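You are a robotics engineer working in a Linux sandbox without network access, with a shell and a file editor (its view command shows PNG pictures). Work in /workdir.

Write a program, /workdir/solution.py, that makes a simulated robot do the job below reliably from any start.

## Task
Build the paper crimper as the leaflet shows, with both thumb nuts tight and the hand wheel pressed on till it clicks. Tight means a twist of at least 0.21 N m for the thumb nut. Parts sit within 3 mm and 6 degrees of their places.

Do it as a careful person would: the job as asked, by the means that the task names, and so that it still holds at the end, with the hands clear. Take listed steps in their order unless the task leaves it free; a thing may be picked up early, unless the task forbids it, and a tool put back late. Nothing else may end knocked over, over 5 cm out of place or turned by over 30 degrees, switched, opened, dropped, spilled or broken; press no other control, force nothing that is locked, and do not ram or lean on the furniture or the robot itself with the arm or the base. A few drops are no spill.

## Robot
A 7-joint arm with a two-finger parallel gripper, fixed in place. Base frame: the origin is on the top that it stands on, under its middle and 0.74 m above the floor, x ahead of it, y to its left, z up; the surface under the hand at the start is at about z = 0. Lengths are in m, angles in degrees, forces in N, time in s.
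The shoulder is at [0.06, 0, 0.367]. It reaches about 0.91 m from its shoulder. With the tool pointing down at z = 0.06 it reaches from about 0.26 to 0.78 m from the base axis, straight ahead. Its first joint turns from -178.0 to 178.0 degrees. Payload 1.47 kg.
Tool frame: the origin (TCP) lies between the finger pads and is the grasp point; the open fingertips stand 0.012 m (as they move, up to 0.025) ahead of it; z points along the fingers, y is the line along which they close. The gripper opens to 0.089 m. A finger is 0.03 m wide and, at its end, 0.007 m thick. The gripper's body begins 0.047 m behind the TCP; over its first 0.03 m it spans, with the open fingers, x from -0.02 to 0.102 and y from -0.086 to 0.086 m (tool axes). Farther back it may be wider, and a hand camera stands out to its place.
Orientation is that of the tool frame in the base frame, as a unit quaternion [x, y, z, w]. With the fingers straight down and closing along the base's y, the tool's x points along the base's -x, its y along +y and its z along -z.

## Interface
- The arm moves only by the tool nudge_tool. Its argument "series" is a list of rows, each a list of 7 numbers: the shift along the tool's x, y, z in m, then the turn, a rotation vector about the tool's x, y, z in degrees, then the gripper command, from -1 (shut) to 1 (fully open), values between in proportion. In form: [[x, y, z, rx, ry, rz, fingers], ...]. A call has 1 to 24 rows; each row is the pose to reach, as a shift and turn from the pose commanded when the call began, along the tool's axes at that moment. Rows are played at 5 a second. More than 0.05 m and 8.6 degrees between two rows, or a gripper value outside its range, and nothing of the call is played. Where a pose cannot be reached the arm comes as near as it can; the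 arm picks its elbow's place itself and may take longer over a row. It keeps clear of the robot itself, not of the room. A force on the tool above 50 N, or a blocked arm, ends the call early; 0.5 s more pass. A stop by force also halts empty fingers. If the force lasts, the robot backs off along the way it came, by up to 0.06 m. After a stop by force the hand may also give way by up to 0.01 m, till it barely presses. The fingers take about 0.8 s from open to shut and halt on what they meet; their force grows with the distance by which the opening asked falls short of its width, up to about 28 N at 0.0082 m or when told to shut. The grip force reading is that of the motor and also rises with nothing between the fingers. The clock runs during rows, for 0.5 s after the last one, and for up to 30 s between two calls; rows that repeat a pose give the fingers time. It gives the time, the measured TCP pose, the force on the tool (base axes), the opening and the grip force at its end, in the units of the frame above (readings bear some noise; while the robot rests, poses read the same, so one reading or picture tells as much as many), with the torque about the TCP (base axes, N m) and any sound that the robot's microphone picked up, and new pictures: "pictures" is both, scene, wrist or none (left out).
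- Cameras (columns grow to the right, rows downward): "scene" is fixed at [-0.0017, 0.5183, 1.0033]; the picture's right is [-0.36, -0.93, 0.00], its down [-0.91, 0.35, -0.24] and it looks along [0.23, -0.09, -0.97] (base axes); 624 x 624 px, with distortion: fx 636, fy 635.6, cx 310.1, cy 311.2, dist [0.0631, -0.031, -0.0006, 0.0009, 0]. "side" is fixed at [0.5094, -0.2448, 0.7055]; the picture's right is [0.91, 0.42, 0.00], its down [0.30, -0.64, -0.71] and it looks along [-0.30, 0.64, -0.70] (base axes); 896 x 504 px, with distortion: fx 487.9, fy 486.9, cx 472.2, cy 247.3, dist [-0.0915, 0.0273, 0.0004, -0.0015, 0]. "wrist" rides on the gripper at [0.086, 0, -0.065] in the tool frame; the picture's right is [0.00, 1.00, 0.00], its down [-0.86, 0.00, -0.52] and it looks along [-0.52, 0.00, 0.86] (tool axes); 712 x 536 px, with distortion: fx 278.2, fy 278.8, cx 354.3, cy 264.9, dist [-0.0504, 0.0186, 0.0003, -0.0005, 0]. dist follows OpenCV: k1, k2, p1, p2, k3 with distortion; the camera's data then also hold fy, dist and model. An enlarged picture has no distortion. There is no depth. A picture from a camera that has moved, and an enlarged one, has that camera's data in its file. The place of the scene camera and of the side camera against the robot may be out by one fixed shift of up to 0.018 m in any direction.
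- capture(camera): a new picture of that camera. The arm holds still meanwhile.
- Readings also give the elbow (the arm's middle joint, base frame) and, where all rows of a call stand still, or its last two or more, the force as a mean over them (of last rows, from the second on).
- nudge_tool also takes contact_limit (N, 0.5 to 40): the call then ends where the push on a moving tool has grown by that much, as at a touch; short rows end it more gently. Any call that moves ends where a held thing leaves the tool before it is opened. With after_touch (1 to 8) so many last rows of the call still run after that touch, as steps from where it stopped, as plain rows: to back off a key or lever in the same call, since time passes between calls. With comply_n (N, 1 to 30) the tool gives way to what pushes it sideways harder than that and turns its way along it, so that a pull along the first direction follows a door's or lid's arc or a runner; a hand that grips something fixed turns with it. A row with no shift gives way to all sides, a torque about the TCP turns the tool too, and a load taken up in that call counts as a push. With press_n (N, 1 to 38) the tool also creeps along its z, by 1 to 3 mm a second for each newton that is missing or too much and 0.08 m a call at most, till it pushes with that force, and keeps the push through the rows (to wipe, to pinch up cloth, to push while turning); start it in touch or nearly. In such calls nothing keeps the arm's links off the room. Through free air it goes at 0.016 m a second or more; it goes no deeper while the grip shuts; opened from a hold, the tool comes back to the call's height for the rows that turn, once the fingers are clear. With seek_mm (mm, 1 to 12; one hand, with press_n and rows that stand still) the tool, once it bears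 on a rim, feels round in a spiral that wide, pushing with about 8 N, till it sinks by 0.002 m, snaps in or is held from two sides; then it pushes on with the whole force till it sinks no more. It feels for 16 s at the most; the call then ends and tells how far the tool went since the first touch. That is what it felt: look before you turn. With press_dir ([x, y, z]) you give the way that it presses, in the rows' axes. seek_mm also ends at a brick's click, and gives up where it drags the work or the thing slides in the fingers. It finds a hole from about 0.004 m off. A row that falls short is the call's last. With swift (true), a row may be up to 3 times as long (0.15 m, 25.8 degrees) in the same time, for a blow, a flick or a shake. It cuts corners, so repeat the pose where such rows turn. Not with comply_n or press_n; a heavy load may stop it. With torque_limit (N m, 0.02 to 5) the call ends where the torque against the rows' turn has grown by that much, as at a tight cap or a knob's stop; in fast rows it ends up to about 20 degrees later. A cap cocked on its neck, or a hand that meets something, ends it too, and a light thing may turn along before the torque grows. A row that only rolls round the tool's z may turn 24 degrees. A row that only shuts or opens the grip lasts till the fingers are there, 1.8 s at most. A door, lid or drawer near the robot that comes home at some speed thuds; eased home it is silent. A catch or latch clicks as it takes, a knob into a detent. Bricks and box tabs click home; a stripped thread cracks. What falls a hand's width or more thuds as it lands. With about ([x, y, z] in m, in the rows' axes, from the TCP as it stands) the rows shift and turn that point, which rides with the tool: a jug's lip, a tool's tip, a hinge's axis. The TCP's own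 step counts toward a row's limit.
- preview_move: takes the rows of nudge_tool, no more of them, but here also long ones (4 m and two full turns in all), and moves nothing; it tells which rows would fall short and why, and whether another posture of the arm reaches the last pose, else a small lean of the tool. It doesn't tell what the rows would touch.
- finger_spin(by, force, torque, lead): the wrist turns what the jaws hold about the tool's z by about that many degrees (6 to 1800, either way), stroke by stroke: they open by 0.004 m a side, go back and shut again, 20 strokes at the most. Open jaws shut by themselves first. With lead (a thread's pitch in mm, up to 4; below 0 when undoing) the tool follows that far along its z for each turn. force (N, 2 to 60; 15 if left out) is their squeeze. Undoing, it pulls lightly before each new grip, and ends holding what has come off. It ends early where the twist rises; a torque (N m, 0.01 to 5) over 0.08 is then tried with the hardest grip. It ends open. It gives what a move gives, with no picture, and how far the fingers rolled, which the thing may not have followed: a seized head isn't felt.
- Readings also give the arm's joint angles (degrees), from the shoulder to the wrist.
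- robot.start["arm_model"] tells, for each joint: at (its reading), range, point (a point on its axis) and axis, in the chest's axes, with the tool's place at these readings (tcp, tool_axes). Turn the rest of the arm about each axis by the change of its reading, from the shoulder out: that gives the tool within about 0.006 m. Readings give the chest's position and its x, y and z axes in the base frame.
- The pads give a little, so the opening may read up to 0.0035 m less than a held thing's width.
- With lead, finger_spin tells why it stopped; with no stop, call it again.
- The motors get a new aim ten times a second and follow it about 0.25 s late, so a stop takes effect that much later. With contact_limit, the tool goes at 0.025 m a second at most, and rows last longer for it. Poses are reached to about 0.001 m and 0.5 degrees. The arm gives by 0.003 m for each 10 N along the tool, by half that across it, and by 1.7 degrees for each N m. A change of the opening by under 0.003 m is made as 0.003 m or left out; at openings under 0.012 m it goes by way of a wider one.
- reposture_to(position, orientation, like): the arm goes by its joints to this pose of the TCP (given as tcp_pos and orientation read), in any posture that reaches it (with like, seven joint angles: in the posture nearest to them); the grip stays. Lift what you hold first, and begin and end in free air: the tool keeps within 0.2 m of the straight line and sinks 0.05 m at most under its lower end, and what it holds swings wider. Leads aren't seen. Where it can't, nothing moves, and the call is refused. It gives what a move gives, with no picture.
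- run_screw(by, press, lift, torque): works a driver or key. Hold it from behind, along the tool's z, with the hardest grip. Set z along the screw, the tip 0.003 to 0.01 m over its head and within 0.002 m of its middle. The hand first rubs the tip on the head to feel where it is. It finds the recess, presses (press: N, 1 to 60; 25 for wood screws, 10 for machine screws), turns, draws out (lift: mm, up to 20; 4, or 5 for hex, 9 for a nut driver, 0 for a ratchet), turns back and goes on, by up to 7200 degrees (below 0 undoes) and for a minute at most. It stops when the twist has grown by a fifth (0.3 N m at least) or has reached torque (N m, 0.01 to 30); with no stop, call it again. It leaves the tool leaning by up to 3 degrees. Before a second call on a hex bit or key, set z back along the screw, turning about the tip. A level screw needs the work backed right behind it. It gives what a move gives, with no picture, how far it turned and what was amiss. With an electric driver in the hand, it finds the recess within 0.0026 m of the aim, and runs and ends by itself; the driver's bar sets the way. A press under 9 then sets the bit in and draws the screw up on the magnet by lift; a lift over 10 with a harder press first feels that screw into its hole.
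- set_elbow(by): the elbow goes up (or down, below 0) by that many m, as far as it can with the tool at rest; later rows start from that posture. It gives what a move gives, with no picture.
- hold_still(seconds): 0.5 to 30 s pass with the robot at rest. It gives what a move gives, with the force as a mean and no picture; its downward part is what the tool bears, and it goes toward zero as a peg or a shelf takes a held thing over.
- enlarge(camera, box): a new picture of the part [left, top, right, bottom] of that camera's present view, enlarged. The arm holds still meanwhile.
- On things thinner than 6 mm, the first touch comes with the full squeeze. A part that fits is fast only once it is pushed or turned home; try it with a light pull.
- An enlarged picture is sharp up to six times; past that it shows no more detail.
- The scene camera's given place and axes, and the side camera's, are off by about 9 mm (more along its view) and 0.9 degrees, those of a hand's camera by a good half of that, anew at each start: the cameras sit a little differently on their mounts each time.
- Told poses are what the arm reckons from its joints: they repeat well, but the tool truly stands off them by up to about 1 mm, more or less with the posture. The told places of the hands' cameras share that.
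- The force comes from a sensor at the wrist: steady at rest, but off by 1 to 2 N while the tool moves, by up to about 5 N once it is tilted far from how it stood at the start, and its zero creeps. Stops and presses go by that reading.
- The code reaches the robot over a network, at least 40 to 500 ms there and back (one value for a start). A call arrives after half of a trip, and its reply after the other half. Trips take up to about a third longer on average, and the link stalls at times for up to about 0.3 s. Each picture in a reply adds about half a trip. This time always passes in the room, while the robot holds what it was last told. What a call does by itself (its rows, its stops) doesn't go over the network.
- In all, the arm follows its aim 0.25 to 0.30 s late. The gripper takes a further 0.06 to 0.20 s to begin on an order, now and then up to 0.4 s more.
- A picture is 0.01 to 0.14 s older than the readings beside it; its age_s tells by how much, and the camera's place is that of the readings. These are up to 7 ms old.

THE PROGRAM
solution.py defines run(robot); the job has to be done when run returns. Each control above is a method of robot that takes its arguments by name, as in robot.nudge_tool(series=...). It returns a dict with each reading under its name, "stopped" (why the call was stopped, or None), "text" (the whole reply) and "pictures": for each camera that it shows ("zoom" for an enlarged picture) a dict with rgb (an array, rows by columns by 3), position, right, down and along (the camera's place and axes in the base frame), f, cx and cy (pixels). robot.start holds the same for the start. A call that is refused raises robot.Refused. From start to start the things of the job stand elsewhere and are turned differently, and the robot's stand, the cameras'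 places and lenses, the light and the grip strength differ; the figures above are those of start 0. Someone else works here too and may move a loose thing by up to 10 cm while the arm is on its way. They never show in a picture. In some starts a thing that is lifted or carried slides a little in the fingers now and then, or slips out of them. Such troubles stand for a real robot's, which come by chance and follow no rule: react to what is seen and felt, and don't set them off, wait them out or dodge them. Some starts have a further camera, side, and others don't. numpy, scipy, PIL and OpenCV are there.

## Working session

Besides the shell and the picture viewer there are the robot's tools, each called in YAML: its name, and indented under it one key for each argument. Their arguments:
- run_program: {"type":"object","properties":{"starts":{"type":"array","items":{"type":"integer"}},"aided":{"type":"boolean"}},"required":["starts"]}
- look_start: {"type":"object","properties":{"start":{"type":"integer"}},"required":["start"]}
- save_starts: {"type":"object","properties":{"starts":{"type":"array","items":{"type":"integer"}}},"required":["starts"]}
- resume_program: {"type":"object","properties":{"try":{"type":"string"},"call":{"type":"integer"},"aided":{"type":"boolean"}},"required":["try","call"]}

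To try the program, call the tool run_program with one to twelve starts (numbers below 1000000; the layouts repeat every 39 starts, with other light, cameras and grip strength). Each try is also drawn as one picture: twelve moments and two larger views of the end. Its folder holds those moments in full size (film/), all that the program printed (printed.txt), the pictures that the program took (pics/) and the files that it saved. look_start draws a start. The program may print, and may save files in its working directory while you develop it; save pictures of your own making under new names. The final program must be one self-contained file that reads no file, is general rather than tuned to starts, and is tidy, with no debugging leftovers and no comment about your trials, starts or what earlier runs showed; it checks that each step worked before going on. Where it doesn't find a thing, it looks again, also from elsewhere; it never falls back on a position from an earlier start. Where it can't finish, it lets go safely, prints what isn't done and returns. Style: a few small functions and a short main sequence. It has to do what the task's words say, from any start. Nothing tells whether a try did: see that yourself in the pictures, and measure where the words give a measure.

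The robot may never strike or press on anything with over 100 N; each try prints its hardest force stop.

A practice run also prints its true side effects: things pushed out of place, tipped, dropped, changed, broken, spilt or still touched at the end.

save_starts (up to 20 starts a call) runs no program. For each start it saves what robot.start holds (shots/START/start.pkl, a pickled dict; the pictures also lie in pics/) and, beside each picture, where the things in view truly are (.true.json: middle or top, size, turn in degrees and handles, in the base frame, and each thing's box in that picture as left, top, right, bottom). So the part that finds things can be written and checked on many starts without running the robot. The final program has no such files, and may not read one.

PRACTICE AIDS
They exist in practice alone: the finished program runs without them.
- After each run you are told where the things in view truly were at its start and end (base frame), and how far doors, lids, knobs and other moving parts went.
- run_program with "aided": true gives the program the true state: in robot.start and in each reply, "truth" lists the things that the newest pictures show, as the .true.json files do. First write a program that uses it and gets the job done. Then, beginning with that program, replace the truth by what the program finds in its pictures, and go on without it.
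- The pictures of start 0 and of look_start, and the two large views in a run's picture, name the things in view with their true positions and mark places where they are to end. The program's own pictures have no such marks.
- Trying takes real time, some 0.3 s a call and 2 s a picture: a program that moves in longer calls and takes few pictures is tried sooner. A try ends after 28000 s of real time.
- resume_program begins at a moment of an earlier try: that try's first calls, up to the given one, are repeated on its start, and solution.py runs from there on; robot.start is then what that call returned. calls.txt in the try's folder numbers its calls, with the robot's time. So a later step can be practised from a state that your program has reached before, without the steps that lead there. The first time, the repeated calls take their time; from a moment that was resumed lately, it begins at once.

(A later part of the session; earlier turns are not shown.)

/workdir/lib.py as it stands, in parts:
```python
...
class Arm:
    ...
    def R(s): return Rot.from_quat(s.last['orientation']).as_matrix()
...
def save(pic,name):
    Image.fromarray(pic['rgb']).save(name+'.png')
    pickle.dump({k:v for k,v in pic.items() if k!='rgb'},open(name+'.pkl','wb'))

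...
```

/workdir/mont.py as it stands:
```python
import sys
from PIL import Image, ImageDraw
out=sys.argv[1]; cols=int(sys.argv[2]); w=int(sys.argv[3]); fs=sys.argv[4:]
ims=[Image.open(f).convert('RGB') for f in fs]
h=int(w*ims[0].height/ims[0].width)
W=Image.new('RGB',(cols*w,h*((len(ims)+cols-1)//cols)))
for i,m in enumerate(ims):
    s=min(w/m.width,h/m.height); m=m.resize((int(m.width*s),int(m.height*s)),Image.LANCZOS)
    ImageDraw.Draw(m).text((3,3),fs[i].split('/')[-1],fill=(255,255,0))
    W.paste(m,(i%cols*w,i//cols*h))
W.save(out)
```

```bash
cd /workdir; ls runs/007_start0; cat > dl.py <<'E'
import pickle,cv2,numpy as np,glob
np.set_printoptions(precision=4,suppress=True,linewidth=200)
def load(run):
    f=glob.glob(f'/workdir/runs/{run}*/**/log.pkl',recursive=True)[0]; L=[]
    with open(f,'rb') as fh:
        while True:
            try: L.append(pickle.load(fh))
            except EOFError: break
    return L
def pic(p):
    p=dict(p); p['rgb']=cv2.imdecode(p['rgb'],1); return p
E
python3 -c "
from dl import *
from scipy.spatial.transform import Rotation as Rot
L=load('007')
print(L[2].keys())
for e in L:
    if 'wrist' in e['pictures']:
        w=e['pictures']['wrist'];R=Rot.from_quat(e['orientation']).as_matrix()
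        print(e['n'],R.T@(w['position']-e['tcp_pos']),R.T@w['right'],R.T@w['along'],np.round(e['joint angles']).astype(int))
for e in L[1:5]:
    print([{k:v for k,v in p.items() if k!='rgb'} for p in e['pictures'].values()])
"; python3 mont.py pics/a.png 2 896 $(ls runs/007_start0/pics/*zoom.png | tail -4)
```

```text
calls.txt
film
film.png
log.pkl
pics
printed.txt
solution.py
dict_keys(['stopped', 'text', '2.23 times; it has an f, cx and cy of its own', 'truth', 'call', 'n', 'args', 'pictures'])
2 [ 0.0872  0.001  -0.0656] [0.0006 1.     0.0005] [-0.5167 -0.0002  0.8562] [  71   -7  -13  140   -2   47 -120]
7 [ 0.087   0.001  -0.0658] [-0.0013  1.      0.0008] [-0.5185 -0.0014  0.8551] [ 74 -10   6 154 -24  35 -81]
12 [ 0.0874 -0.     -0.0656] [0.001  0.9999 0.0001] [-0.5179  0.0004  0.8555] [ 66  -8  -4 145  -1  42 -72]
17 [ 0.087  -0.0007 -0.0655] [ 0.0002  1.     -0.0006] [-0.5184  0.0005  0.8552] [ 62  -7   0 144   0  43 -28]
22 [ 0.0868 -0.0006 -0.0654] [ 0.0001  1.     -0.0017] [-0.5175  0.0015  0.8557] [ 71  18  -2 116  -5  60 -18]
27 [ 0.0864 -0.0007 -0.0655] [-0.0002  1.      0.0009] [-0.5179 -0.0009  0.8555] [ 67  -7  -6 144  -1  43  18]
32 [ 0.0858 -0.0009 -0.0653] [0.0009 1.     0.0002] [-0.5183  0.0002  0.8553] [ 63 -12   1 145   1  47  64]
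37 [ 0.086  -0.0008 -0.0653] [ 0.0009  1.     -0.0006] [-0.5176  0.0009  0.8556] [ 59 -10   8 149 -21  37  83]
42 [ 0.0853 -0.0003 -0.0656] [ 0.0006  1.     -0.0012] [-0.5166  0.0013  0.8561] [ 56  -7   6 144   1  43 106]
47 [ 0.0854  0.0007 -0.0658] [0.0011 1.     0.0004] [-0.5155  0.0002  0.8569] [ 51  -7  10 144   2  43 150]
52 [ 0.0857 -0.0011 -0.0657] [-0.0008  1.     -0.0011] [-0.5166  0.0005  0.8562] [ 59  11   9 123  -2  47  70]
54 [ 0.0854 -0.0008 -0.0657] [-0.0004  1.     -0.0005] [-0.5172  0.0002  0.8558] [ 64  36   8 105  -8  39  77]
60 [ 0.0863 -0.0008 -0.0659] [0.0006 1.     0.0006] [-0.5165 -0.0002  0.8562] [ 56  38  17 104 -16  41  37]
66 [ 0.087  -0.0009 -0.0656] [ 0.0016  1.     -0.0012] [-0.5167  0.0019  0.8562] [ 52  44  25  96 -25  45  -2]
72 [ 0.0875  0.0001 -0.0656] [0.0012 1.     0.0008] [-0.5167 -0.      0.8561] [ 42  42  34 103 -32  45 -42]
78 [ 0.0872  0.0006 -0.0655] [0.001  1.     0.0001] [-0.5177  0.0005  0.8556] [ 36  46  42 102 -40  48 -83]
84 [ 0.0868  0.001  -0.0654] [-0.0012  1.      0.0011] [-0.5179 -0.0016  0.8554] [ 35  54  40  83 -38  58 -96]
87 [ 0.087  -0.0006 -0.0654] [0.0003 1.     0.0009] [-0.5171 -0.0005  0.8559] [ 46  48  24  84 -22  52 -13]
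90 [ 0.0856 -0.001  -0.0655] [-0.0009  1.     -0.0003] [-0.5165 -0.0002  0.8563] [58 45  7 85 -6 50 67]
93 [ 0.0871 -0.0006 -0.0655] [ 0.0009  1.     -0.0007] [-0.5175  0.0011  0.8556] [ 40  25  27 105 -14  53 -16]
95 [ 0.0872 -0.0005 -0.0653] [-0.001   1.     -0.0003] [-0.5175 -0.0003  0.8557] [ 18 -34   6 166   4  48 -70]
97 [ 0.0877 -0.0003 -0.0656] [-0.0005  0.9999  0.0003] [-0.5174 -0.0004  0.8557] [  21  -24   -3  172   -2   32 -100]
103 [ 0.0874 -0.0006 -0.0657] [-0.0006  1.      0.0005] [-0.517  -0.0009  0.856 ] [ 16 -24   3 172   2  32 -73]
109 [ 0.0856 -0.0009 -0.0652] [ 0.0004  1.     -0.0004] [-0.5176  0.0006  0.8556] [  3 -31  24 175  20  36   7]
115 [ 0.0852  0.0006 -0.0659] [-0.0008  1.      0.0004] [-0.5164 -0.0008  0.8563] [-17 -30  40 171  32  37  83]
121 [ 0.0853  0.0001 -0.0655] [0.0003 1.     0.0003] [-0.5164 -0.      0.8563] [-14 -36  24 134  14  80  69]
124 [ 0.0854  0.0002 -0.0654] [ 0.0002  1.     -0.0005] [-0.5165  0.0006  0.8564] [-14 -36  24 134  14  80  69]
127 [ 0.086  -0.001  -0.0657] [-0.001   1.     -0.0005] [-0.5167 -0.      0.8561] [  7 -33   8 134   4  78 -11]
130 [ 0.0861 -0.0009 -0.0656] [-0.0001  1.0001 -0.0002] [-0.5182  0.0001  0.8554] [  8 -32   8 134   5  78 -12]
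[{'position': array([0.1834, 0.3358, 0.3051]), 'right': array([ 0.0014,  1.    , -0.0005]), 'down': array([ 0.8562, -0.001 ,  0.5167]), 'along': array([ 0.5167, -0.0012, -0.8562]), 'f': 278.2, 'cx': 354.3, 'cy': 264.9, 'fy': 278.8, 'dist': array([-0.0504,  0.0186,  0.0003, -0.0005,  0.    ]), 'model': 'radial', 'age_s': 0.014}]
[{'position': array([0.1834, 0.3358, 0.3051]), 'right': array([ 0.0014,  1.    , -0.0006]), 'down': array([ 0.8562, -0.0009,  0.5167]), 'along': array([ 0.5167, -0.0013, -0.8562]), 'f': 619.2, 'cx': 356.1, 'cy': 477.2, 'age_s': 0.036}]
[{'position': array([0.1834, 0.3358, 0.3051]), 'right': array([ 0.0013,  1.    , -0.0007]), 'down': array([ 0.8562, -0.0008,  0.5167]), 'along': array([ 0.5167, -0.0013, -0.8562]), 'f': 1130.2, 'cx': 774.0, 'cy': 644.8, 'age_s': 0.045}]
[{'position': array([0.1834, 0.3358, 0.3051]), 'right': array([ 0.0013,  1.    , -0.0007]), 'down': array([ 0.8562, -0.0008,  0.5167]), 'along': array([ 0.5167, -0.0013, -0.8562]), 'f': 1157.2, 'cx': -61.3, 'cy': 596.8, 'age_s': 0.013}]
```

View /workdir/pics/a.png

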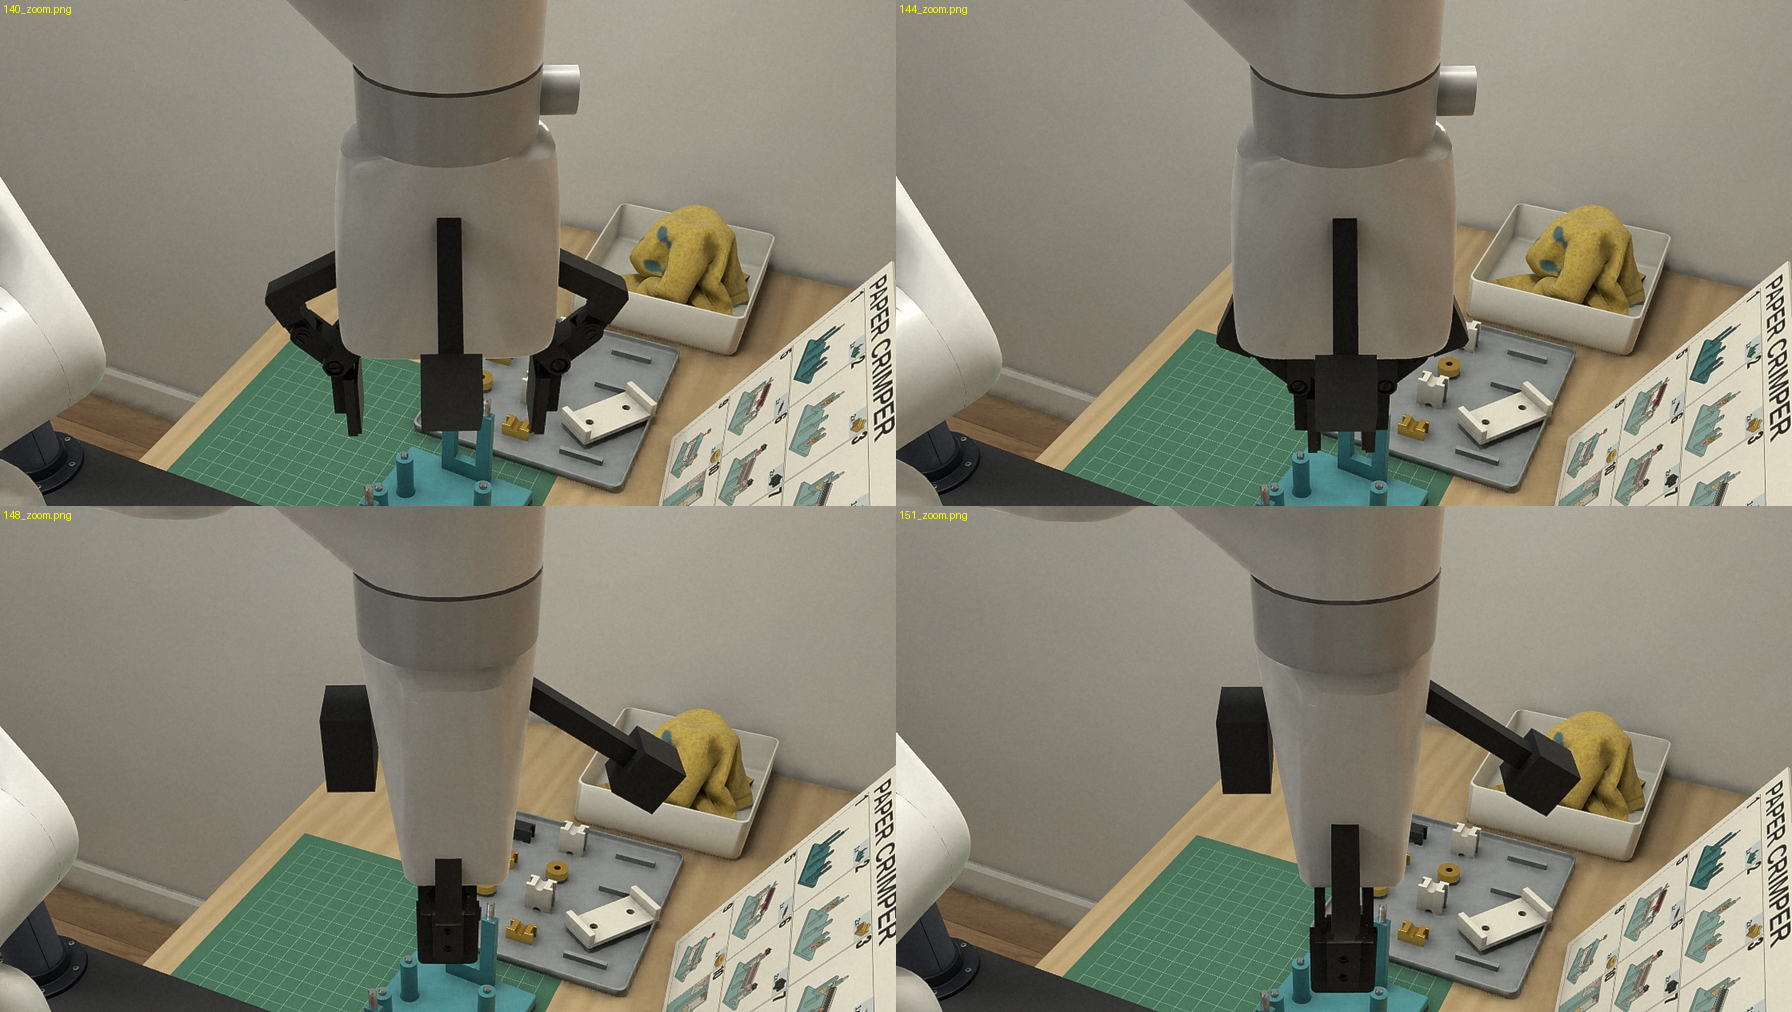

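```bash
mkdir -p /workdir/src; cd /workdir; cat > src/10_geom.py <<'E'
import cv2
import numpy as np
from scipy.spatial.transform import Rotation

MM = 0.001
X, Y, Z = np.eye(3)


# ---------------------------------------------------------------- poses

def pose(at=(0, 0, 0), turn=(0, 0, 0)):
    """4 x 4 pose from a place and a rotation vector in degrees."""
    T = np.eye(4)
    T[:3, :3] = Rotation.from_rotvec(np.asarray(turn, float), degrees=True).as_matrix()
    T[:3, 3] = at
    return T


def inv(T):
    return np.linalg.inv(T)


def apply(T, points):
    return np.asarray(points, float) @ T[:3, :3].T + T[:3, 3]


def turn_of(T):
    return Rotation.from_matrix(T[:3, :3]).as_rotvec(degrees=True)


def yaw_of(T):
    return np.degrees(np.arctan2(T[1, 0], T[0, 0]))


def unit(v):
    return v / np.maximum(np.linalg.norm(v, axis=-1, keepdims=True), 1e-12)


def dot(a, b):
    return np.sum(a * b, axis=-1)


def wrap(angle, period=360):
    return (angle + period / 2) % period - period / 2


# ---------------------------------------------------------------- solids

def rect(u0, u1, v0, v1):
    return np.array([[u0, v0], [u1, v0], [u1, v1], [u0, v1]], float)


def ring(radius, u=0, v=0, sides=24, start=0):
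    a = np.radians(start + np.arange(sides) * 360 / sides)
    return np.c_[u + radius * np.cos(a), v + radius * np.sin(a)]


class Prism:
    """An outline (mm, anticlockwise) with holes, drawn out along z or along x."""

    def __init__(self, outline, low, high, along='z', holes=(), bevel=0.0):
        self.loops = [np.asarray(outline, float) * MM] + [h[::-1] * MM for h in holes]
        self.low, self.high = sorted((low * MM, high * MM))
        self.axes = np.array([X, Y, Z] if along == 'z' else [Y, Z, X])
        self.bevel = bevel * MM
        self.a = np.concatenate(self.loops)
        self.b = np.concatenate([np.roll(loop, -1, 0) for loop in self.loops])

    def covers(self, uv):
        u, v = uv[..., :1], uv[..., 1:2]
        a, d = self.a, self.b - self.a
        spans = (a[:, 1] > v) != (self.b[:, 1] > v)
        crossing = a[:, 0] + (v - a[:, 1]) * d[:, 0] / np.where(d[:, 1] == 0, 1, d[:, 1])
        return np.sum(spans & (u < crossing), -1) % 2 == 1

    def holds(self, points):
        q = points @ self.axes.T
        return (q[:, 2] > self.low) & (q[:, 2] < self.high) & self.covers(q)

    def blocks(self, eye, points):
        """Which of the sight lines from the eye to the points pass through the prism."""
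        e, d = self.axes @ eye, (points - eye) @ self.axes.T
        dz = np.where(np.abs(d[:, 2]) < 1e-9, 1e-9, d[:, 2])
        t = np.sort(np.c_[self.low - e[2], self.high - e[2]] / dz[:, None], 1).clip(0, 1)
        side, w = self.b - self.a, self.a - e[:2]
        det = d[:, :1] * side[:, 1] - d[:, 1:2] * side[:, 0]
        det = np.where(np.abs(det) < 1e-15, 1e-15, det)
        along = (w[:, 0] * side[:, 1] - w[:, 1] * side[:, 0]) / det
        across = (w[:, 0] * d[:, 1:2] - w[:, 1] * d[:, :1]) / det
        wall = ((across >= 0) & (across <= 1) & (along > t[:, :1]) & (along < t[:, 1:])).any(1)
        return (t[:, 1] > t[:, 0]) & (wall | self.covers(e[:2] + t[:, :1] * d[:, :2]))

    def edges(self, step):
        """Rows of: point, direction, the two faces' normals, bevel, whether it is a mere facet."""
        rows = []

        def line(p, q, n1, n2, facet, bevel):
            count = max(1, round(np.linalg.norm(q - p) / step))
            for s in (np.arange(count) + 0.5) / count:
                rows.append(np.r_[(np.array([p + s * (q - p), unit(q - p), n1, n2]) @ self.axes).ravel(),
                                  bevel, facet])

        for loop in self.loops:
            ahead = np.roll(loop, -1, 0)
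            normals = unit(np.c_[(ahead - loop)[:, 1], (loop - ahead)[:, 0], np.zeros(len(loop))])
            for p, q, n, before in zip(loop, ahead, normals, np.roll(normals, 1, 0)):
                line(np.r_[p, self.low], np.r_[q, self.low], n, -Z, 0, self.bevel)
                line(np.r_[p, self.high], np.r_[q, self.high], n, Z, 0, self.bevel)
                facet, convex = n @ before > 0.85, np.cross(before, n)[2] > 0
                if convex or not facet:
                    line(np.r_[p, self.low], np.r_[p, self.high], before, n if convex else -n,
                         facet, self.bevel * (convex and not facet))
        return np.array(rows)


class Shape:
    """A union of prisms, with points along its edges."""

    def __init__(self, prisms, step=2.5):
        self.prisms = prisms
        rows = []
        for prism in prisms:
            e = prism.edges(step * MM)
            p, n1, n2 = e[:, :3], e[:, 6:9] * 0.05 * MM, e[:, 9:12] * 0.05 * MM
            others = [o for o in prisms if o is not prism]
            one, two, both = (np.any([o.holds(p + d) for o in others] + [np.zeros(len(p), bool)], 0)
                              for d in (n1 - n2, n2 - n1, n1 + n2))
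            e[both, 12] = 0
            rows.append(e[np.where(both, one != two, ~one & ~two)])
        e = np.concatenate(rows)
        self.points, self.dirs, self.n1, self.n2 = np.split(e[:, :12], 4, 1)
        self.bevel, self.facet = e[:, 12], e[:, 13] > 0

    def blocks(self, eye, points):
        hidden = np.zeros(len(points), bool)
        for prism in self.prisms:
            hidden[~hidden] = prism.blocks(eye, points[~hidden])
        return hidden

    def outline(self, eye):
        """The edge points that an eye sees, their directions, and which lie on the silhouette."""
        sight = unit(eye - self.points)
        front1, front2 = dot(self.n1, sight) > 0, dot(self.n2, sight) > 0
        rim = front1 != front2
        keep = np.flatnonzero(rim | (front1 & ~self.facet))
        keep = keep[~self.blocks(eye, self.points[keep] + 0.4 * MM * sight[keep])]
        middle = (self.n1 + self.n2)[keep]
        out = unit(np.cross(self.dirs[keep], sight[keep]))
        out = np.where(rim[keep, None], out * np.sign(dot(out, middle))[:, None], unit(middle))
        inset = middle / (1 + dot(self.n1, self.n2)[keep, None])
        return self.points[keep] + self.bevel[keep, None] * (out - inset), self.dirs[keep], rim[keep]
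E
cat > meas.py <<'E'
exec(open('/workdir/src/10_geom.py').read())
from dl import *
from scipy.optimize import least_squares
class V:
    def __init__(s,p):
        p=pic(p); s.rgb=p['rgb']; s.f=p['f']; s.c=np.array([p['cx'],p['cy']])
        T=np.eye(4); T[:3,:3]=Rotation.from_matrix(np.c_[p['right'],p['down'],p['along']]).as_matrix(); T[:3,3]=p['position']; s.told=T
        s.img=np.sqrt(s.rgb.astype(np.float32)+4)*16
    def proj(s,q): return q[:,:2]/q[:,2:]*s.f+s.c
def search(v,uv,n,L,sig=1.0):
    t=np.c_[-n[:,1],n[:,0]]; k=np.arange(-L-4,L+5)
    prof=0
    for j in (-3,-2,-1,0,1,2,3):
        m=(uv[:,None]+k[None,:,None]*n[:,None]+j*t[:,None]).astype(np.float32)
        prof=prof+cv2.remap(v.img,m[...,0],m[...,1],cv2.INTER_LINEAR,borderMode=cv2.BORDER_REPLICATE)/7
    from scipy.ndimage import gaussian_filter1d
    g=np.linalg.norm(gaussian_filter1d(prof,sig,axis=1,order=1),axis=2)
    c=g[:,4:-4]; a=g[:,3:-5]; b=g[:,5:-3]
    pk=(c>a)&(c>=b)&(c>1.5)
    off=k[4:-4]+0.5*(a-b)/np.minimum(a-2*c+b,-1e-6)
    sc=np.where(pk,np.minimum(c,8)*np.exp(-0.5*(off/(L*0.6))**2),0)
    i=sc.argmax(1); r=np.arange(len(uv))
    return off[r,i],sc[r,i]>0,c[r,i]
def matches(v,shape,C,L,occ=None):
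    """C: object in camera"""
    eye=inv(C)[:3,3]; P,D,rim=shape.outline(eye)
    q=apply(C,P); uv=v.proj(q); t=unit(v.proj(apply(C,P+D*1e-4))-uv); n=np.c_[-t[:,1],t[:,0]]
    ok=(q[:,2]>0.02)&(uv>4).all(1)&(uv<np.array(v.rgb.shape[1::-1])-4).all(1)
    P,uv,n=P[ok],uv[ok],n[ok]
    if not len(P): return P,uv,n,uv,np.zeros(0,bool)
    off,good,st=search(v,uv,n,L)
    return P,uv+off[:,None]*n,n,uv,good
def draw(v,shape,C,scale=1,L=3):
    im=cv2.resize(v.rgb,None,fx=scale,fy=scale,interpolation=cv2.INTER_CUBIC).copy()
    P,m,n,uv,good=matches(v,shape,C,L)
    for a,b,g in zip(uv,m,good):
        cv2.circle(im,tuple(((a+.5)*scale*16-8).astype(int)),16,(255,0,0) if not g or np.linalg.norm(a-b)>1.2 else (255,255,0),-1,cv2.LINE_AA,4)
    return im
def p6(x): return pose(x[:3]*MM,x[3:6])
E
cat > m_frame.py <<'E'
exec(open('/workdir/meas.py').read())
def frame(d):
    pr=[Prism(rect(-92,92,-75,75),0,d['base'],bevel=d['bb'])]
    for s in (1,-1):
        x0,x1=s*(d['ux']-d['ut']/2),s*(d['ux']+d['ut']/2); a,b=d['slot'],d['uw']
        pr.append(Prism([[-b,d['base']],[b,d['base']],[b,d['top']],[a,d['top']],[a,d['floor']],[-a,d['floor']],[-a,d['top']],[-b,d['top']]],x0,x1,'x',bevel=d['ub']))
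        pr.append(Prism(ring(d['sr'],s*d['ux'],-s*d['sy']),d['top'],d['st']))
        for t in (1,-1):
            pr.append(Prism(ring(d['pr'],s*d['px'],t*d['py']),d['base'],d['ph']))
            pr.append(Prism(ring(d['nr'],s*d['px'],t*d['py']),d['ph'],d['nh']))
    return Shape(pr)
D=dict(base=10,bb=1,ux=80,ut=12,slot=12,uw=28,top=104,floor=28,ub=0.8,sr=4,sy=21,st=128,pr=9,px=27,py=48,ph=60,nr=3.5,nh=65)
L=load('007'); views=[V(e['pictures']['zoom']) for e in L[:50] if 'zoom' in e['pictures']]
F=pose([0.242,0.335,0],[0,0,-94])
if __name__=='__main__':
    sh=frame(D); print(len(sh.points))
    from PIL import Image
    ims=[draw(v,sh,inv(v.told)@F) for v in (views[0],views[3],views[9],views[18])]
    Image.fromarray(np.vstack([np.hstack(ims[:2]),np.hstack(ims[2:])])).save('pics/a.png')
E
time python3 m_frame.py
```

```text
4424
real	0m3.881s
user	0m3.064s
sys	0m0.588s
```

View /workdir/pics/a.png

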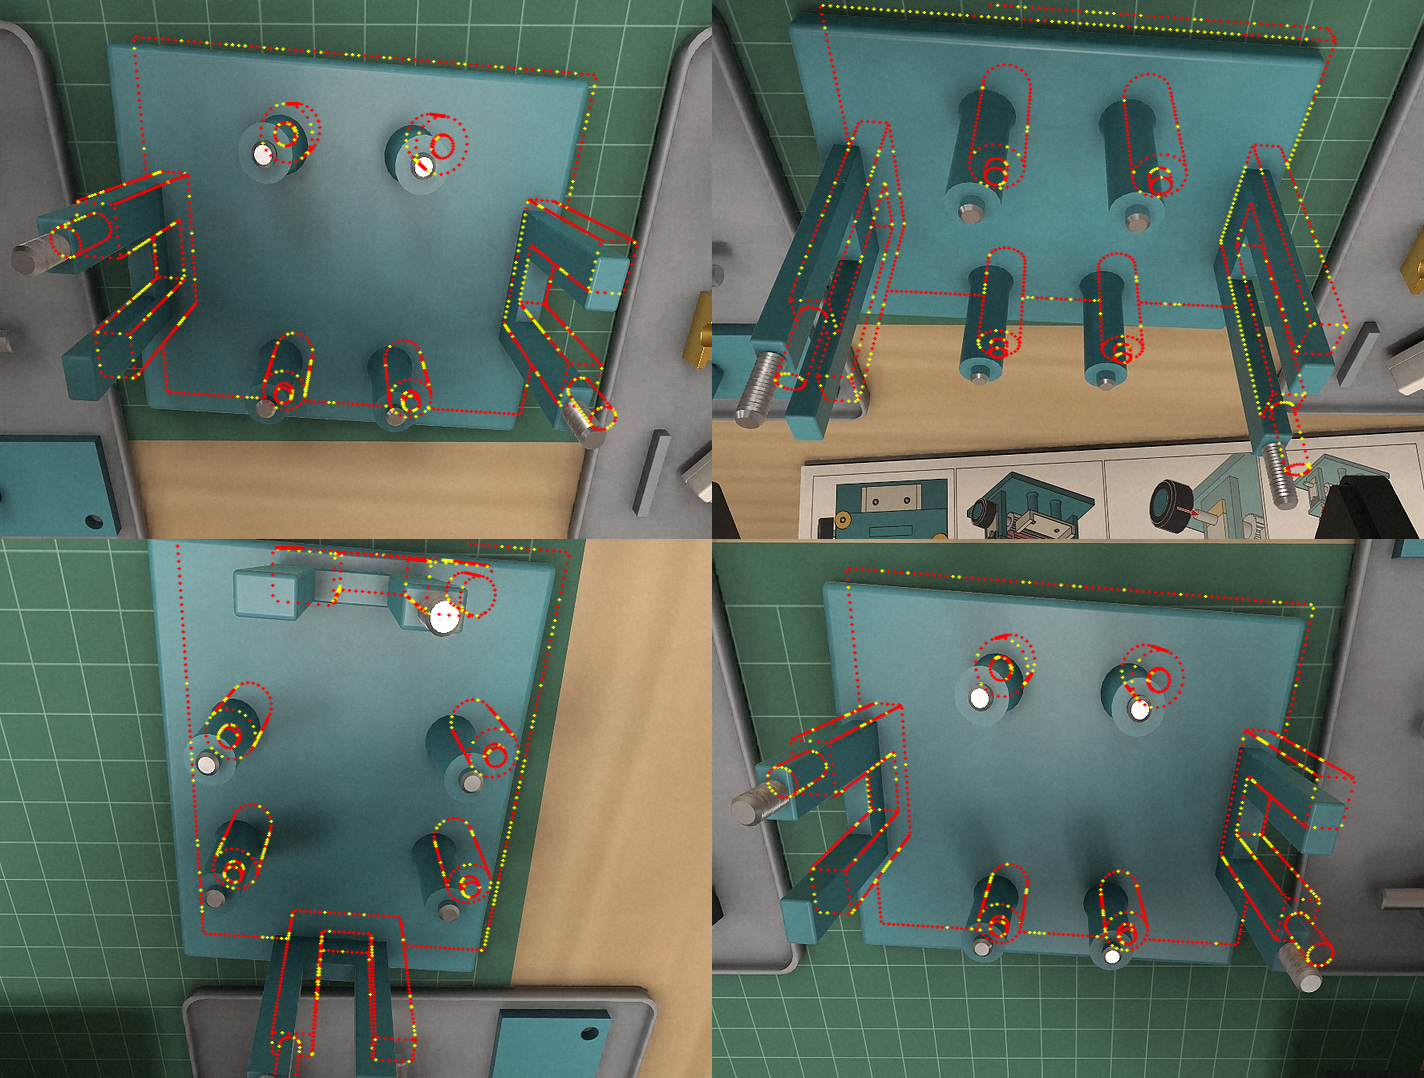

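```bash
cd /workdir; cat >> meas.py <<'E'
from scipy.spatial import cKDTree
def bundle(build,D,free,views,F,fix,Ls,groups=None,gsig=(0.5,0.1),fixfree=True,posesig=(50,50,50,5,5,5),verbose=True,G=None):
    D=dict(D); groups=groups if groups is not None else [0]*len(views); ng=max(groups)+1
    G=G or [np.eye(4) for _ in range(ng)]
    for L in Ls:
        sh=build(D); tree=cKDTree(sh.points); dP=[]
        for k in free:
            for eps in (2e-3,-2e-3,5e-4):
                s2=build({**D,k:D[k]+eps})
                if len(s2.points)==len(sh.points) and np.abs(s2.points-sh.points).max()<1e-4: dP.append((s2.points-sh.points)/eps); break
            else:
                j=cKDTree(s2.points).query(sh.points)[1]; d=(s2.points[j]-sh.points)/eps; d[np.abs(d).max(1)>0.003]=0; dP.append(d)
        dP=np.array(dP).reshape(len(free),len(sh.points),3); nf=len(free)
        Js=[];rs=[]
        for v,g in zip(views,groups):
            def C(x): return inv(v.told@fix@p6(x[:6]))@F@p6(x[6:12])@G[g]@p6(x[12:18])
            P,m,n,uv,good=matches(v,sh,C(np.zeros(18)),L)
            P,m,n,uv=P[good],m[good],n[good],uv[good]
            if not len(P): continue
            J=np.zeros((len(P),12+6*ng+nf)); idx=tree.query(P)[1]
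            for i in range(18):
                x=np.zeros(18); x[i]=1e-3
                J[:,i if i<12 else i+6*g]=dot(v.proj(apply(C(x),P))-uv,n)/1e-3
            for i in range(nf): J[:,12+6*ng+i]=dot(v.proj(apply(C(np.zeros(18)),P+dP[i][idx]*1e-3))-uv,n)/1e-3
            Js.append(J); rs.append(dot(m-uv,n))
        J=np.vstack(Js); r=np.concatenate(rs); x=np.zeros(J.shape[1])
        sig=np.r_[[20,20,20,2,2,2] if fixfree else [1e-4]*6,posesig,np.tile([gsig[0]]*3+[gsig[1]]*3,ng),[3]*nf]
        x0=np.zeros(len(x))
        for g in range(ng): x0[12+6*g:18+6*g]=-np.r_[G[g][:3,3]/MM,turn_of(G[g])]
        for it in range(8):
            e=r-J@x; w=1/(1+(e/(L/4))**2)**2/(L/4)**2/20
            x=np.linalg.solve(J.T@(J*w[:,None])+np.diag(sig**-2.),J.T@(w*r)+x0/sig**2)
        fix=fix@p6(x[:6]); F=F@p6(x[6:12]); G=[G[g]@p6(x[12+6*g:18+6*g]) for g in range(ng)]
        for i,k in enumerate(free): D[k]+=x[12+6*ng+i]
        if verbose: print(L,len(r),'med',np.median(np.abs(e)).round(3),'in',(np.abs(e)<1).mean().round(2),'fix',fix[:3,3]/MM,turn_of(fix),'F',F[:3,3]/MM,turn_of(F))
    print({k:round(float(v),2) for k,v in D.items()})
    return D,F,fix,G
def show(views,sh,F,fix,G=None,groups=None,out='pics/a.png',cols=2):
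    from PIL import Image
    ims=[draw(v,sh,inv(v.told@fix)@F@(G[groups[i]] if G else np.eye(4))) for i,v in enumerate(views)]
    while len(ims)%cols: ims.append(ims[0]*0)
    Image.fromarray(np.vstack([np.hstack(ims[i:i+cols]) for i in range(0,len(ims),cols)])).save(out)
E
cat > m2.py <<'E'
from m_frame import *
fix=pose([0.006,-0.006,0.004])
D,F,fix,G=bundle(frame,D,[],views[::3],F,fix,[24,24,16,16,10,10],gsig=(1e-3,1e-3),posesig=(1,1,.1,.01,.01,1))
D,F,fix,G=bundle(frame,D,[k for k in D if k not in('bb','ub')],views[::3],F,fix,[10,10,8,8,6,6,4],gsig=(1e-3,1e-3))
groups=[i//3 for i in range(len(views))]
D,F,fix,G=bundle(frame,D,[k for k in D if k not in('bb','ub')],views,F,fix,[8,8,6,6,4,4,3],groups=groups)
for g in G: print(g[:3,3]/MM,turn_of(g))
pickle.dump((D,F,fix,G),open('frame0.pkl','wb'))
ii=[0,3,4,11]
show([views[i] for i in ii],frame(D),F,fix,G,[groups[i] for i in ii])
E
time python3 m2.py
```

```text
24 13128 med 3.549 in 0.15 fix [ 6.4435 -5.0089  7.3638] [ 0.7481  0.0631 -0.2772] F [241.4201 334.8518   0.0018] [ -0.0001  -0.0001 -93.74  ]
24 13117 med 2.745 in 0.19 fix [ 6.3135 -6.0922  8.7463] [ 0.7337  0.1482 -0.3111] F [241.3279 334.7723   0.0071] [ -0.0001  -0.0004 -93.6059]
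16 13088 med 2.4 in 0.23 fix [ 6.2681 -6.9796  9.5648] [ 0.6455  0.186  -0.3682] F [241.3203 334.7349   0.0161] [ -0.0002  -0.0008 -93.4987]
16 13069 med 2.358 in 0.25 fix [ 6.3184 -7.8669  9.8954] [ 0.5084  0.1822 -0.3728] F [241.2756 334.6966   0.0264] [ -0.0003  -0.001  -93.482 ]
10 13034 med 2.093 in 0.27 fix [ 6.285  -8.692  10.0103] [ 0.3515  0.1952 -0.4158] F [241.2099 334.632    0.0412] [ -0.0004  -0.0009 -93.4385]
10 13024 med 2.08 in 0.28 fix [ 6.3974 -9.2104 10.0072] [ 0.2554  0.1656 -0.4213] F [241.1592 334.5837   0.0572] [ -0.0005  -0.0008 -93.4554]
{'base': 10.0, 'bb': 1.0, 'ux': 80.0, 'ut': 12.0, 'slot': 12.0, 'uw': 28.0, 'top': 104.0, 'floor': 28.0, 'ub': 0.8, 'sr': 4.0, 'sy': 21.0, 'st': 128.0, 'pr': 9.0, 'px': 27.0, 'py': 48.0, 'ph': 60.0, 'nr': 3.5, 'nh': 65.0}
10 13023 med 0.858 in 0.55 fix [ 6.4282 -7.4645  7.0514] [ 0.1765  0.116  -0.3007] F [240.9504 334.6719   4.7821] [ -0.0434  -0.0702 -93.6214]
10 12886 med 0.659 in 0.65 fix [ 6.3735 -7.15    6.8571] [ 0.203   0.1298 -0.3197] F [240.936  334.6822   5.1002] [ -0.035   -0.0792 -93.602 ]
8 12881 med 0.499 in 0.71 fix [ 6.3876 -7.0635  6.8331] [ 0.2179  0.1308 -0.3367] F [240.9365 334.6878   5.0849] [ -0.035   -0.0809 -93.5842]
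8 12953 med 0.431 in 0.74 fix [ 6.4115 -7.1375  6.8685] [ 0.2112  0.1248 -0.3293] F [240.9305 334.6904   5.0077] [ -0.0344  -0.0836 -93.5916]
6 12946 med 0.405 in 0.76 fix [ 6.45   -7.1667  6.8979] [ 0.2114  0.1174 -0.3347] F [240.9277 334.6918   4.9533] [ -0.0363  -0.0838 -93.5906]
6 12944 med 0.402 in 0.76 fix [ 6.453  -7.1553  6.9093] [ 0.2152  0.1167 -0.3369] F [240.9278 334.6913   4.9424] [ -0.0365  -0.0859 -93.5889]
4 12872 med 0.383 in 0.78 fix [ 6.4207 -7.1667  6.9449] [ 0.2166  0.1254 -0.3407] F [240.9305 334.6923   4.9139] [ -0.038   -0.0876 -93.5831]
{'base': 9.12, 'bb': 1.0, 'ux': 80.05, 'ut': 9.82, 'slot': 12.53, 'uw': 28.0, 'top': 104.42, 'floor': 32.39, 'ub': 0.8, 'sr': 3.91, 'sy': 20.19, 'st': 126.7, 'pr': 8.95, 'px': 26.01, 'py': 45.03, 'ph': 60.68, 'nr': 3.97, 'nh': 65.05}
8 22961 med 0.461 in 0.71 fix [ 6.5301 -7.0274  6.6058] [ 0.2224  0.0819 -0.2739] F [240.9347 334.7124   4.6174] [ -0.0365  -0.0801 -93.6626]
8 22961 med 0.446 in 0.72 fix [ 6.5167 -7.0142  6.5464] [ 0.223   0.0851 -0.2758] F [240.9341 334.707    4.4645] [ -0.0391  -0.0818 -93.6599]
6 22788 med 0.421 in 0.73 fix [ 6.5083 -7.008   6.3651] [ 0.2118  0.0864 -0.2688] F [240.93   334.7033   4.3869] [ -0.0397  -0.0868 -93.667 ]
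6 22781 med 0.415 in 0.73 fix [ 6.5072 -7.0061  6.3148] [ 0.2088  0.0868 -0.2691] F [240.9292 334.7026   4.3444] [ -0.0387  -0.0867 -93.6675]
4 22571 med 0.385 in 0.75 fix [ 6.5047 -7.0193  6.1213] [ 0.196   0.0869 -0.2607] F [240.9258 334.7032   4.2314] [ -0.038   -0.0879 -93.6752]
4 22563 med 0.379 in 0.75 fix [ 6.5036 -7.0292  6.0293] [ 0.1901  0.088  -0.2628] F [240.9254 334.7027   4.1572] [ -0.0378  -0.0882 -93.6725]
3 22276 med 0.356 in 0.77 fix [ 6.5207 -7.0216  5.8518] [ 0.1887  0.084  -0.2555] F [240.9189 334.7067   3.9833] [ -0.0388  -0.0832 -93.6808]
{'base': 11.0, 'bb': 1.0, 'ux': 80.34, 'ut': 9.89, 'slot': 12.6, 'uw': 28.04, 'top': 105.97, 'floor': 33.51, 'ub': 0.8, 'sr': 4.0, 'sy': 20.29, 'st': 128.23, 'pr': 9.0, 'px': 26.1, 'py': 45.19, 'ph': 61.96, 'nr': 4.01, 'nh': 66.32}
[-0.2144 -0.2801  0.0302] [-0.0317  0.0204 -0.0056]
[ 0.1158  0.2347 -0.055 ] [ 0.016   0.0033 -0.0073]
[-0.0394  0.0197  0.0408] [-0.0204 -0.0055  0.0129]
[0.149  0.0201 0.0965] [-0.0078 -0.0123  0.0143]
[-0.0233 -0.1419  0.0421] [-0.0233 -0.0394  0.0087]
[-0.0386  0.0509 -0.0811] [ 0.0214 -0.0092  0.0209]
[-0.0424  0.1843 -0.1566] [ 0.023  -0.0127 -0.0231]
[ 0.1044 -0.1749 -0.1036] [ 0.0287 -0.0003  0.0007]
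[-0.0095  0.0172  0.0712] [ 0.0016  0.0281 -0.0248]
[-0.0018  0.0697  0.1151] [-0.0074  0.0274  0.0034]
real	1m3.311s
user	1m3.939s
sys	0m0.513s
```

View /workdir/pics/a.png

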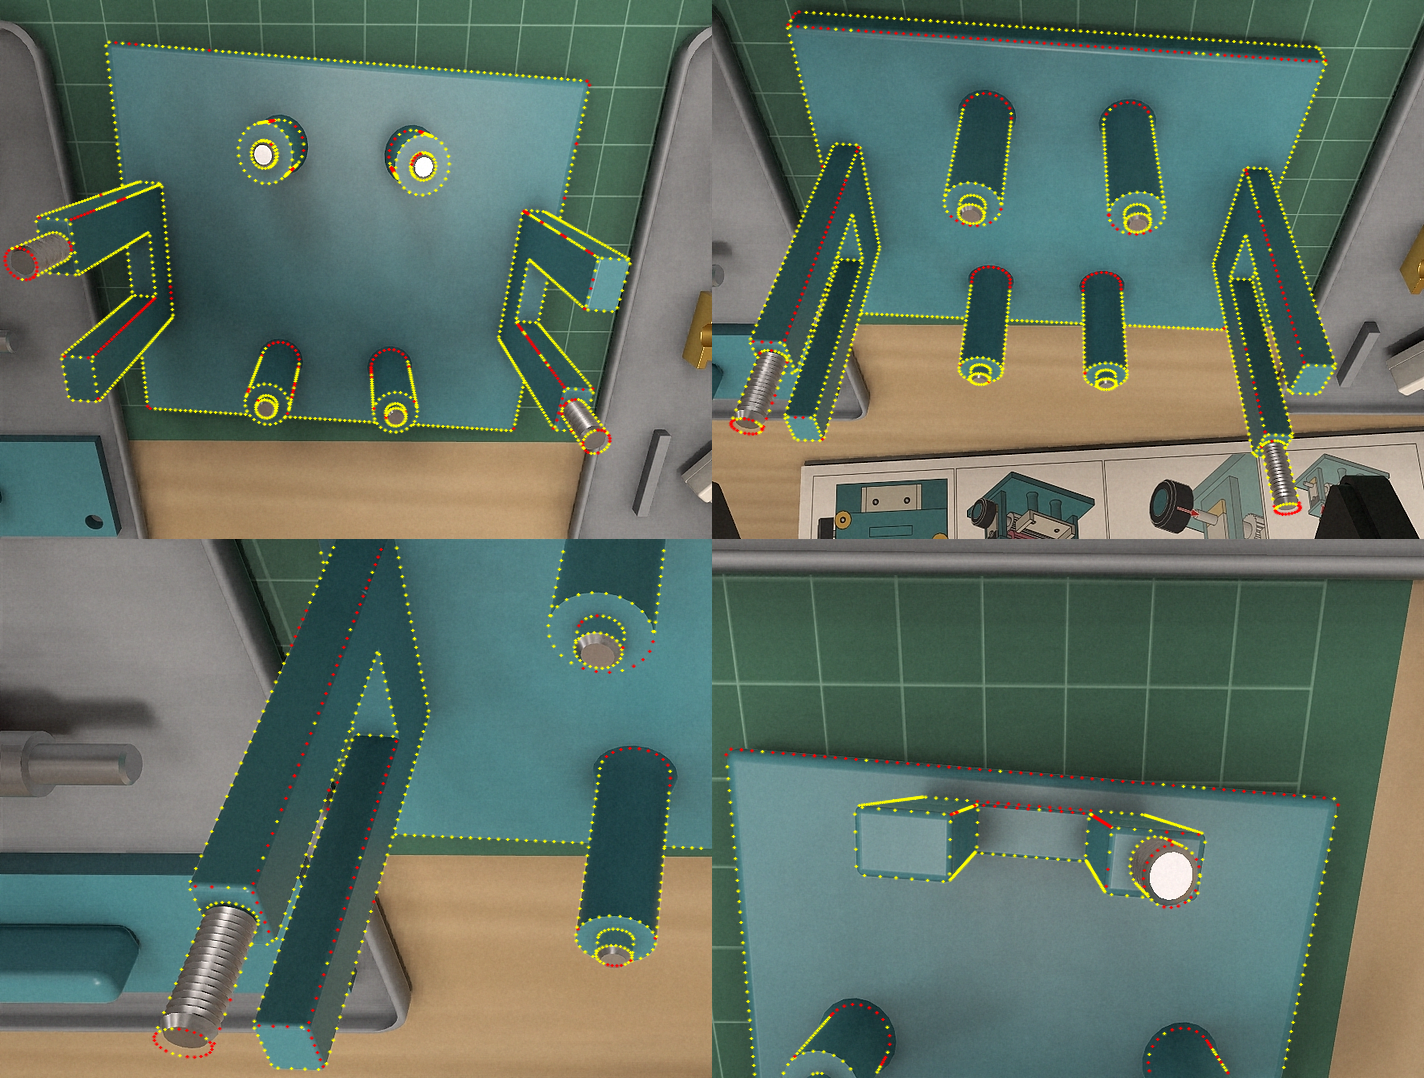

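```bash
cd /workdir; cat > m3.py <<'E'
from m_frame import *
def frame(d):
    pr=[Prism(rect(-d['bx'],d['bx'],-d['by'],d['by']),0,d['base'],bevel=d['bb'])]
    for s in (1,-1):
        x0,x1=s*(d['ux']-d['ut']/2),s*(d['ux']+d['ut']/2); a,b=d['slot'],d['uw']
        pr.append(Prism([[-b,d['base']],[b,d['base']],[b,d['top']],[a,d['top']],[a,d['floor']],[-a,d['floor']],[-a,d['top']],[-b,d['top']]],x0,x1,'x',bevel=d['ub']))
        pr.append(Prism(ring(d['sr'],s*d['ux'],-s*d['sy']),d['top'],d['st']))
        pr.append(Prism(ring(d['sr2'],s*d['ux'],-s*d['sy']),d['st'],d['st2']))
        for t in (1,-1):
            pr.append(Prism(ring(d['pr'],s*d['px'],t*d['py']),d['base'],d['ph']))
            pr.append(Prism(ring(d['nr'],s*d['px'],t*d['py']),d['ph'],d['nh']))
            pr.append(Prism(ring(d['nr2'],s*d['px'],t*d['py']),d['nh'],d['nh2']))
    return Shape(pr)
if __name__=='__main__':
  D,F,fix,G=pickle.load(open('frame0.pkl','rb'))
  groups=[i//3 for i in range(len(views))]
  for bb,ub in [(2,0.8),(2,0.5),(2,1.1),(1.5,0.8)]:
    D2={**D,'bx':92,'by':75,'bb':bb,'ub':ub,'sr2':3,'st':127,'st2':128.5,'nr2':2.8,'nh2':67.5,'ux':80.0}
    print(bb,ub)
    D2,F2,fix2,G2=bundle(frame,D2,[k for k in D2 if k not in('bb','ub','ux')],views,F,fix,[5,4,4,3,3],groups=groups,G=G,verbose=True)
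    if (bb,ub)==(2,0.8):
        pickle.dump((D2,F2,fix2,G2),open('frame1.pkl','wb'))
        ii=[5,8,4,17]
        show([views[i] for i in ii],frame(D2),F2,fix2,G2,[groups[i] for i in ii])
E
time python3 m3.py | grep -v '^[45] '
```

```text
2 0.8
3 24979 med 0.314 in 0.79 fix [ 6.4752 -7.2411  7.1148] [ 0.2098  0.0894 -0.2678] F [240.9305 334.7263   3.5076] [ -0.0389  -0.0687 -93.6692]
3 24974 med 0.314 in 0.79 fix [ 6.4763 -7.2444  7.1215] [ 0.2098  0.089  -0.2671] F [240.931  334.7269   3.5004] [ -0.0384  -0.0688 -93.6699]
{'base': 11.68, 'bb': 2.0, 'ux': 80.0, 'ut': 9.88, 'slot': 12.55, 'uw': 27.93, 'top': 105.89, 'floor': 33.75, 'ub': 0.8, 'sr': 3.99, 'sy': 20.2, 'st': 127.1, 'pr': 8.96, 'px': 25.99, 'py': 45.0, 'ph': 62.06, 'nr': 4.0, 'nh': 66.41, 'bx': 91.84, 'by': 74.83, 'sr2': 2.99, 'st2': 127.13, 'nr2': 2.75, 'nh2': 67.7}
2 0.5
3 25096 med 0.322 in 0.78 fix [ 6.4578 -7.1978  7.083 ] [ 0.219   0.0944 -0.2713] F [240.9338 334.7251   3.5751] [ -0.038   -0.0714 -93.6644]
3 25801 med 0.312 in 0.79 fix [ 6.4426 -7.218   7.1124] [ 0.2195  0.098  -0.2739] F [240.9291 334.7278   3.5431] [ -0.0395  -0.0657 -93.6612]
{'base': 11.5, 'bb': 2.0, 'ux': 80.0, 'ut': 9.78, 'slot': 12.66, 'uw': 27.88, 'top': 105.73, 'floor': 33.65, 'ub': 0.5, 'sr': 3.99, 'sy': 20.2, 'st': 127.05, 'pr': 8.97, 'px': 26.0, 'py': 45.01, 'ph': 61.98, 'nr': 4.0, 'nh': 66.33, 'bx': 91.89, 'by': 74.87, 'sr2': 2.99, 'st2': 127.06, 'nr2': 2.75, 'nh2': 67.62}
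2 1.1
3 24953 med 0.306 in 0.78 fix [ 6.4943 -7.2758  7.145 ] [ 0.2044  0.0841 -0.265 ] F [240.9274 334.73     3.3709] [ -0.0404  -0.0658 -93.6723]
3 24887 med 0.306 in 0.78 fix [ 6.4923 -7.2824  7.1551] [ 0.2043  0.0845 -0.265 ] F [240.9276 334.7309   3.3445] [ -0.0404  -0.0659 -93.6724]
{'base': 11.96, 'bb': 2.0, 'ux': 80.0, 'ut': 10.0, 'slot': 12.47, 'uw': 27.99, 'top': 106.11, 'floor': 33.94, 'ub': 1.1, 'sr': 3.99, 'sy': 20.2, 'st': 127.15, 'pr': 8.96, 'px': 25.99, 'py': 45.0, 'ph': 62.19, 'nr': 4.0, 'nh': 66.54, 'bx': 91.76, 'by': 74.77, 'sr2': 3.01, 'st2': 127.25, 'nr2': 2.75, 'nh2': 67.83}
1.5 0.8
3 25685 med 0.311 in 0.78 fix [ 6.4549 -7.2967  7.1538] [ 0.2017  0.0946 -0.2723] F [240.9205 334.7275   3.5939] [ -0.044   -0.0612 -93.6628]
3 24973 med 0.315 in 0.78 fix [ 6.4692 -7.2916  7.1537] [ 0.2023  0.091  -0.2694] F [240.9235 334.7276   3.5469] [ -0.0429  -0.0644 -93.6664]
{'base': 11.54, 'bb': 1.5, 'ux': 80.0, 'ut': 9.87, 'slot': 12.55, 'uw': 27.93, 'top': 105.82, 'floor': 33.67, 'ub': 0.8, 'sr': 3.99, 'sy': 20.2, 'st': 127.01, 'pr': 8.96, 'px': 25.99, 'py': 45.0, 'ph': 61.98, 'nr': 4.0, 'nh': 66.33, 'bx': 91.66, 'by': 74.69, 'sr2': 2.99, 'st2': 126.96, 'nr2': 2.75, 'nh2': 67.62}
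real	2m3.896s
user	2m7.819s
sys	0m0.545s
```

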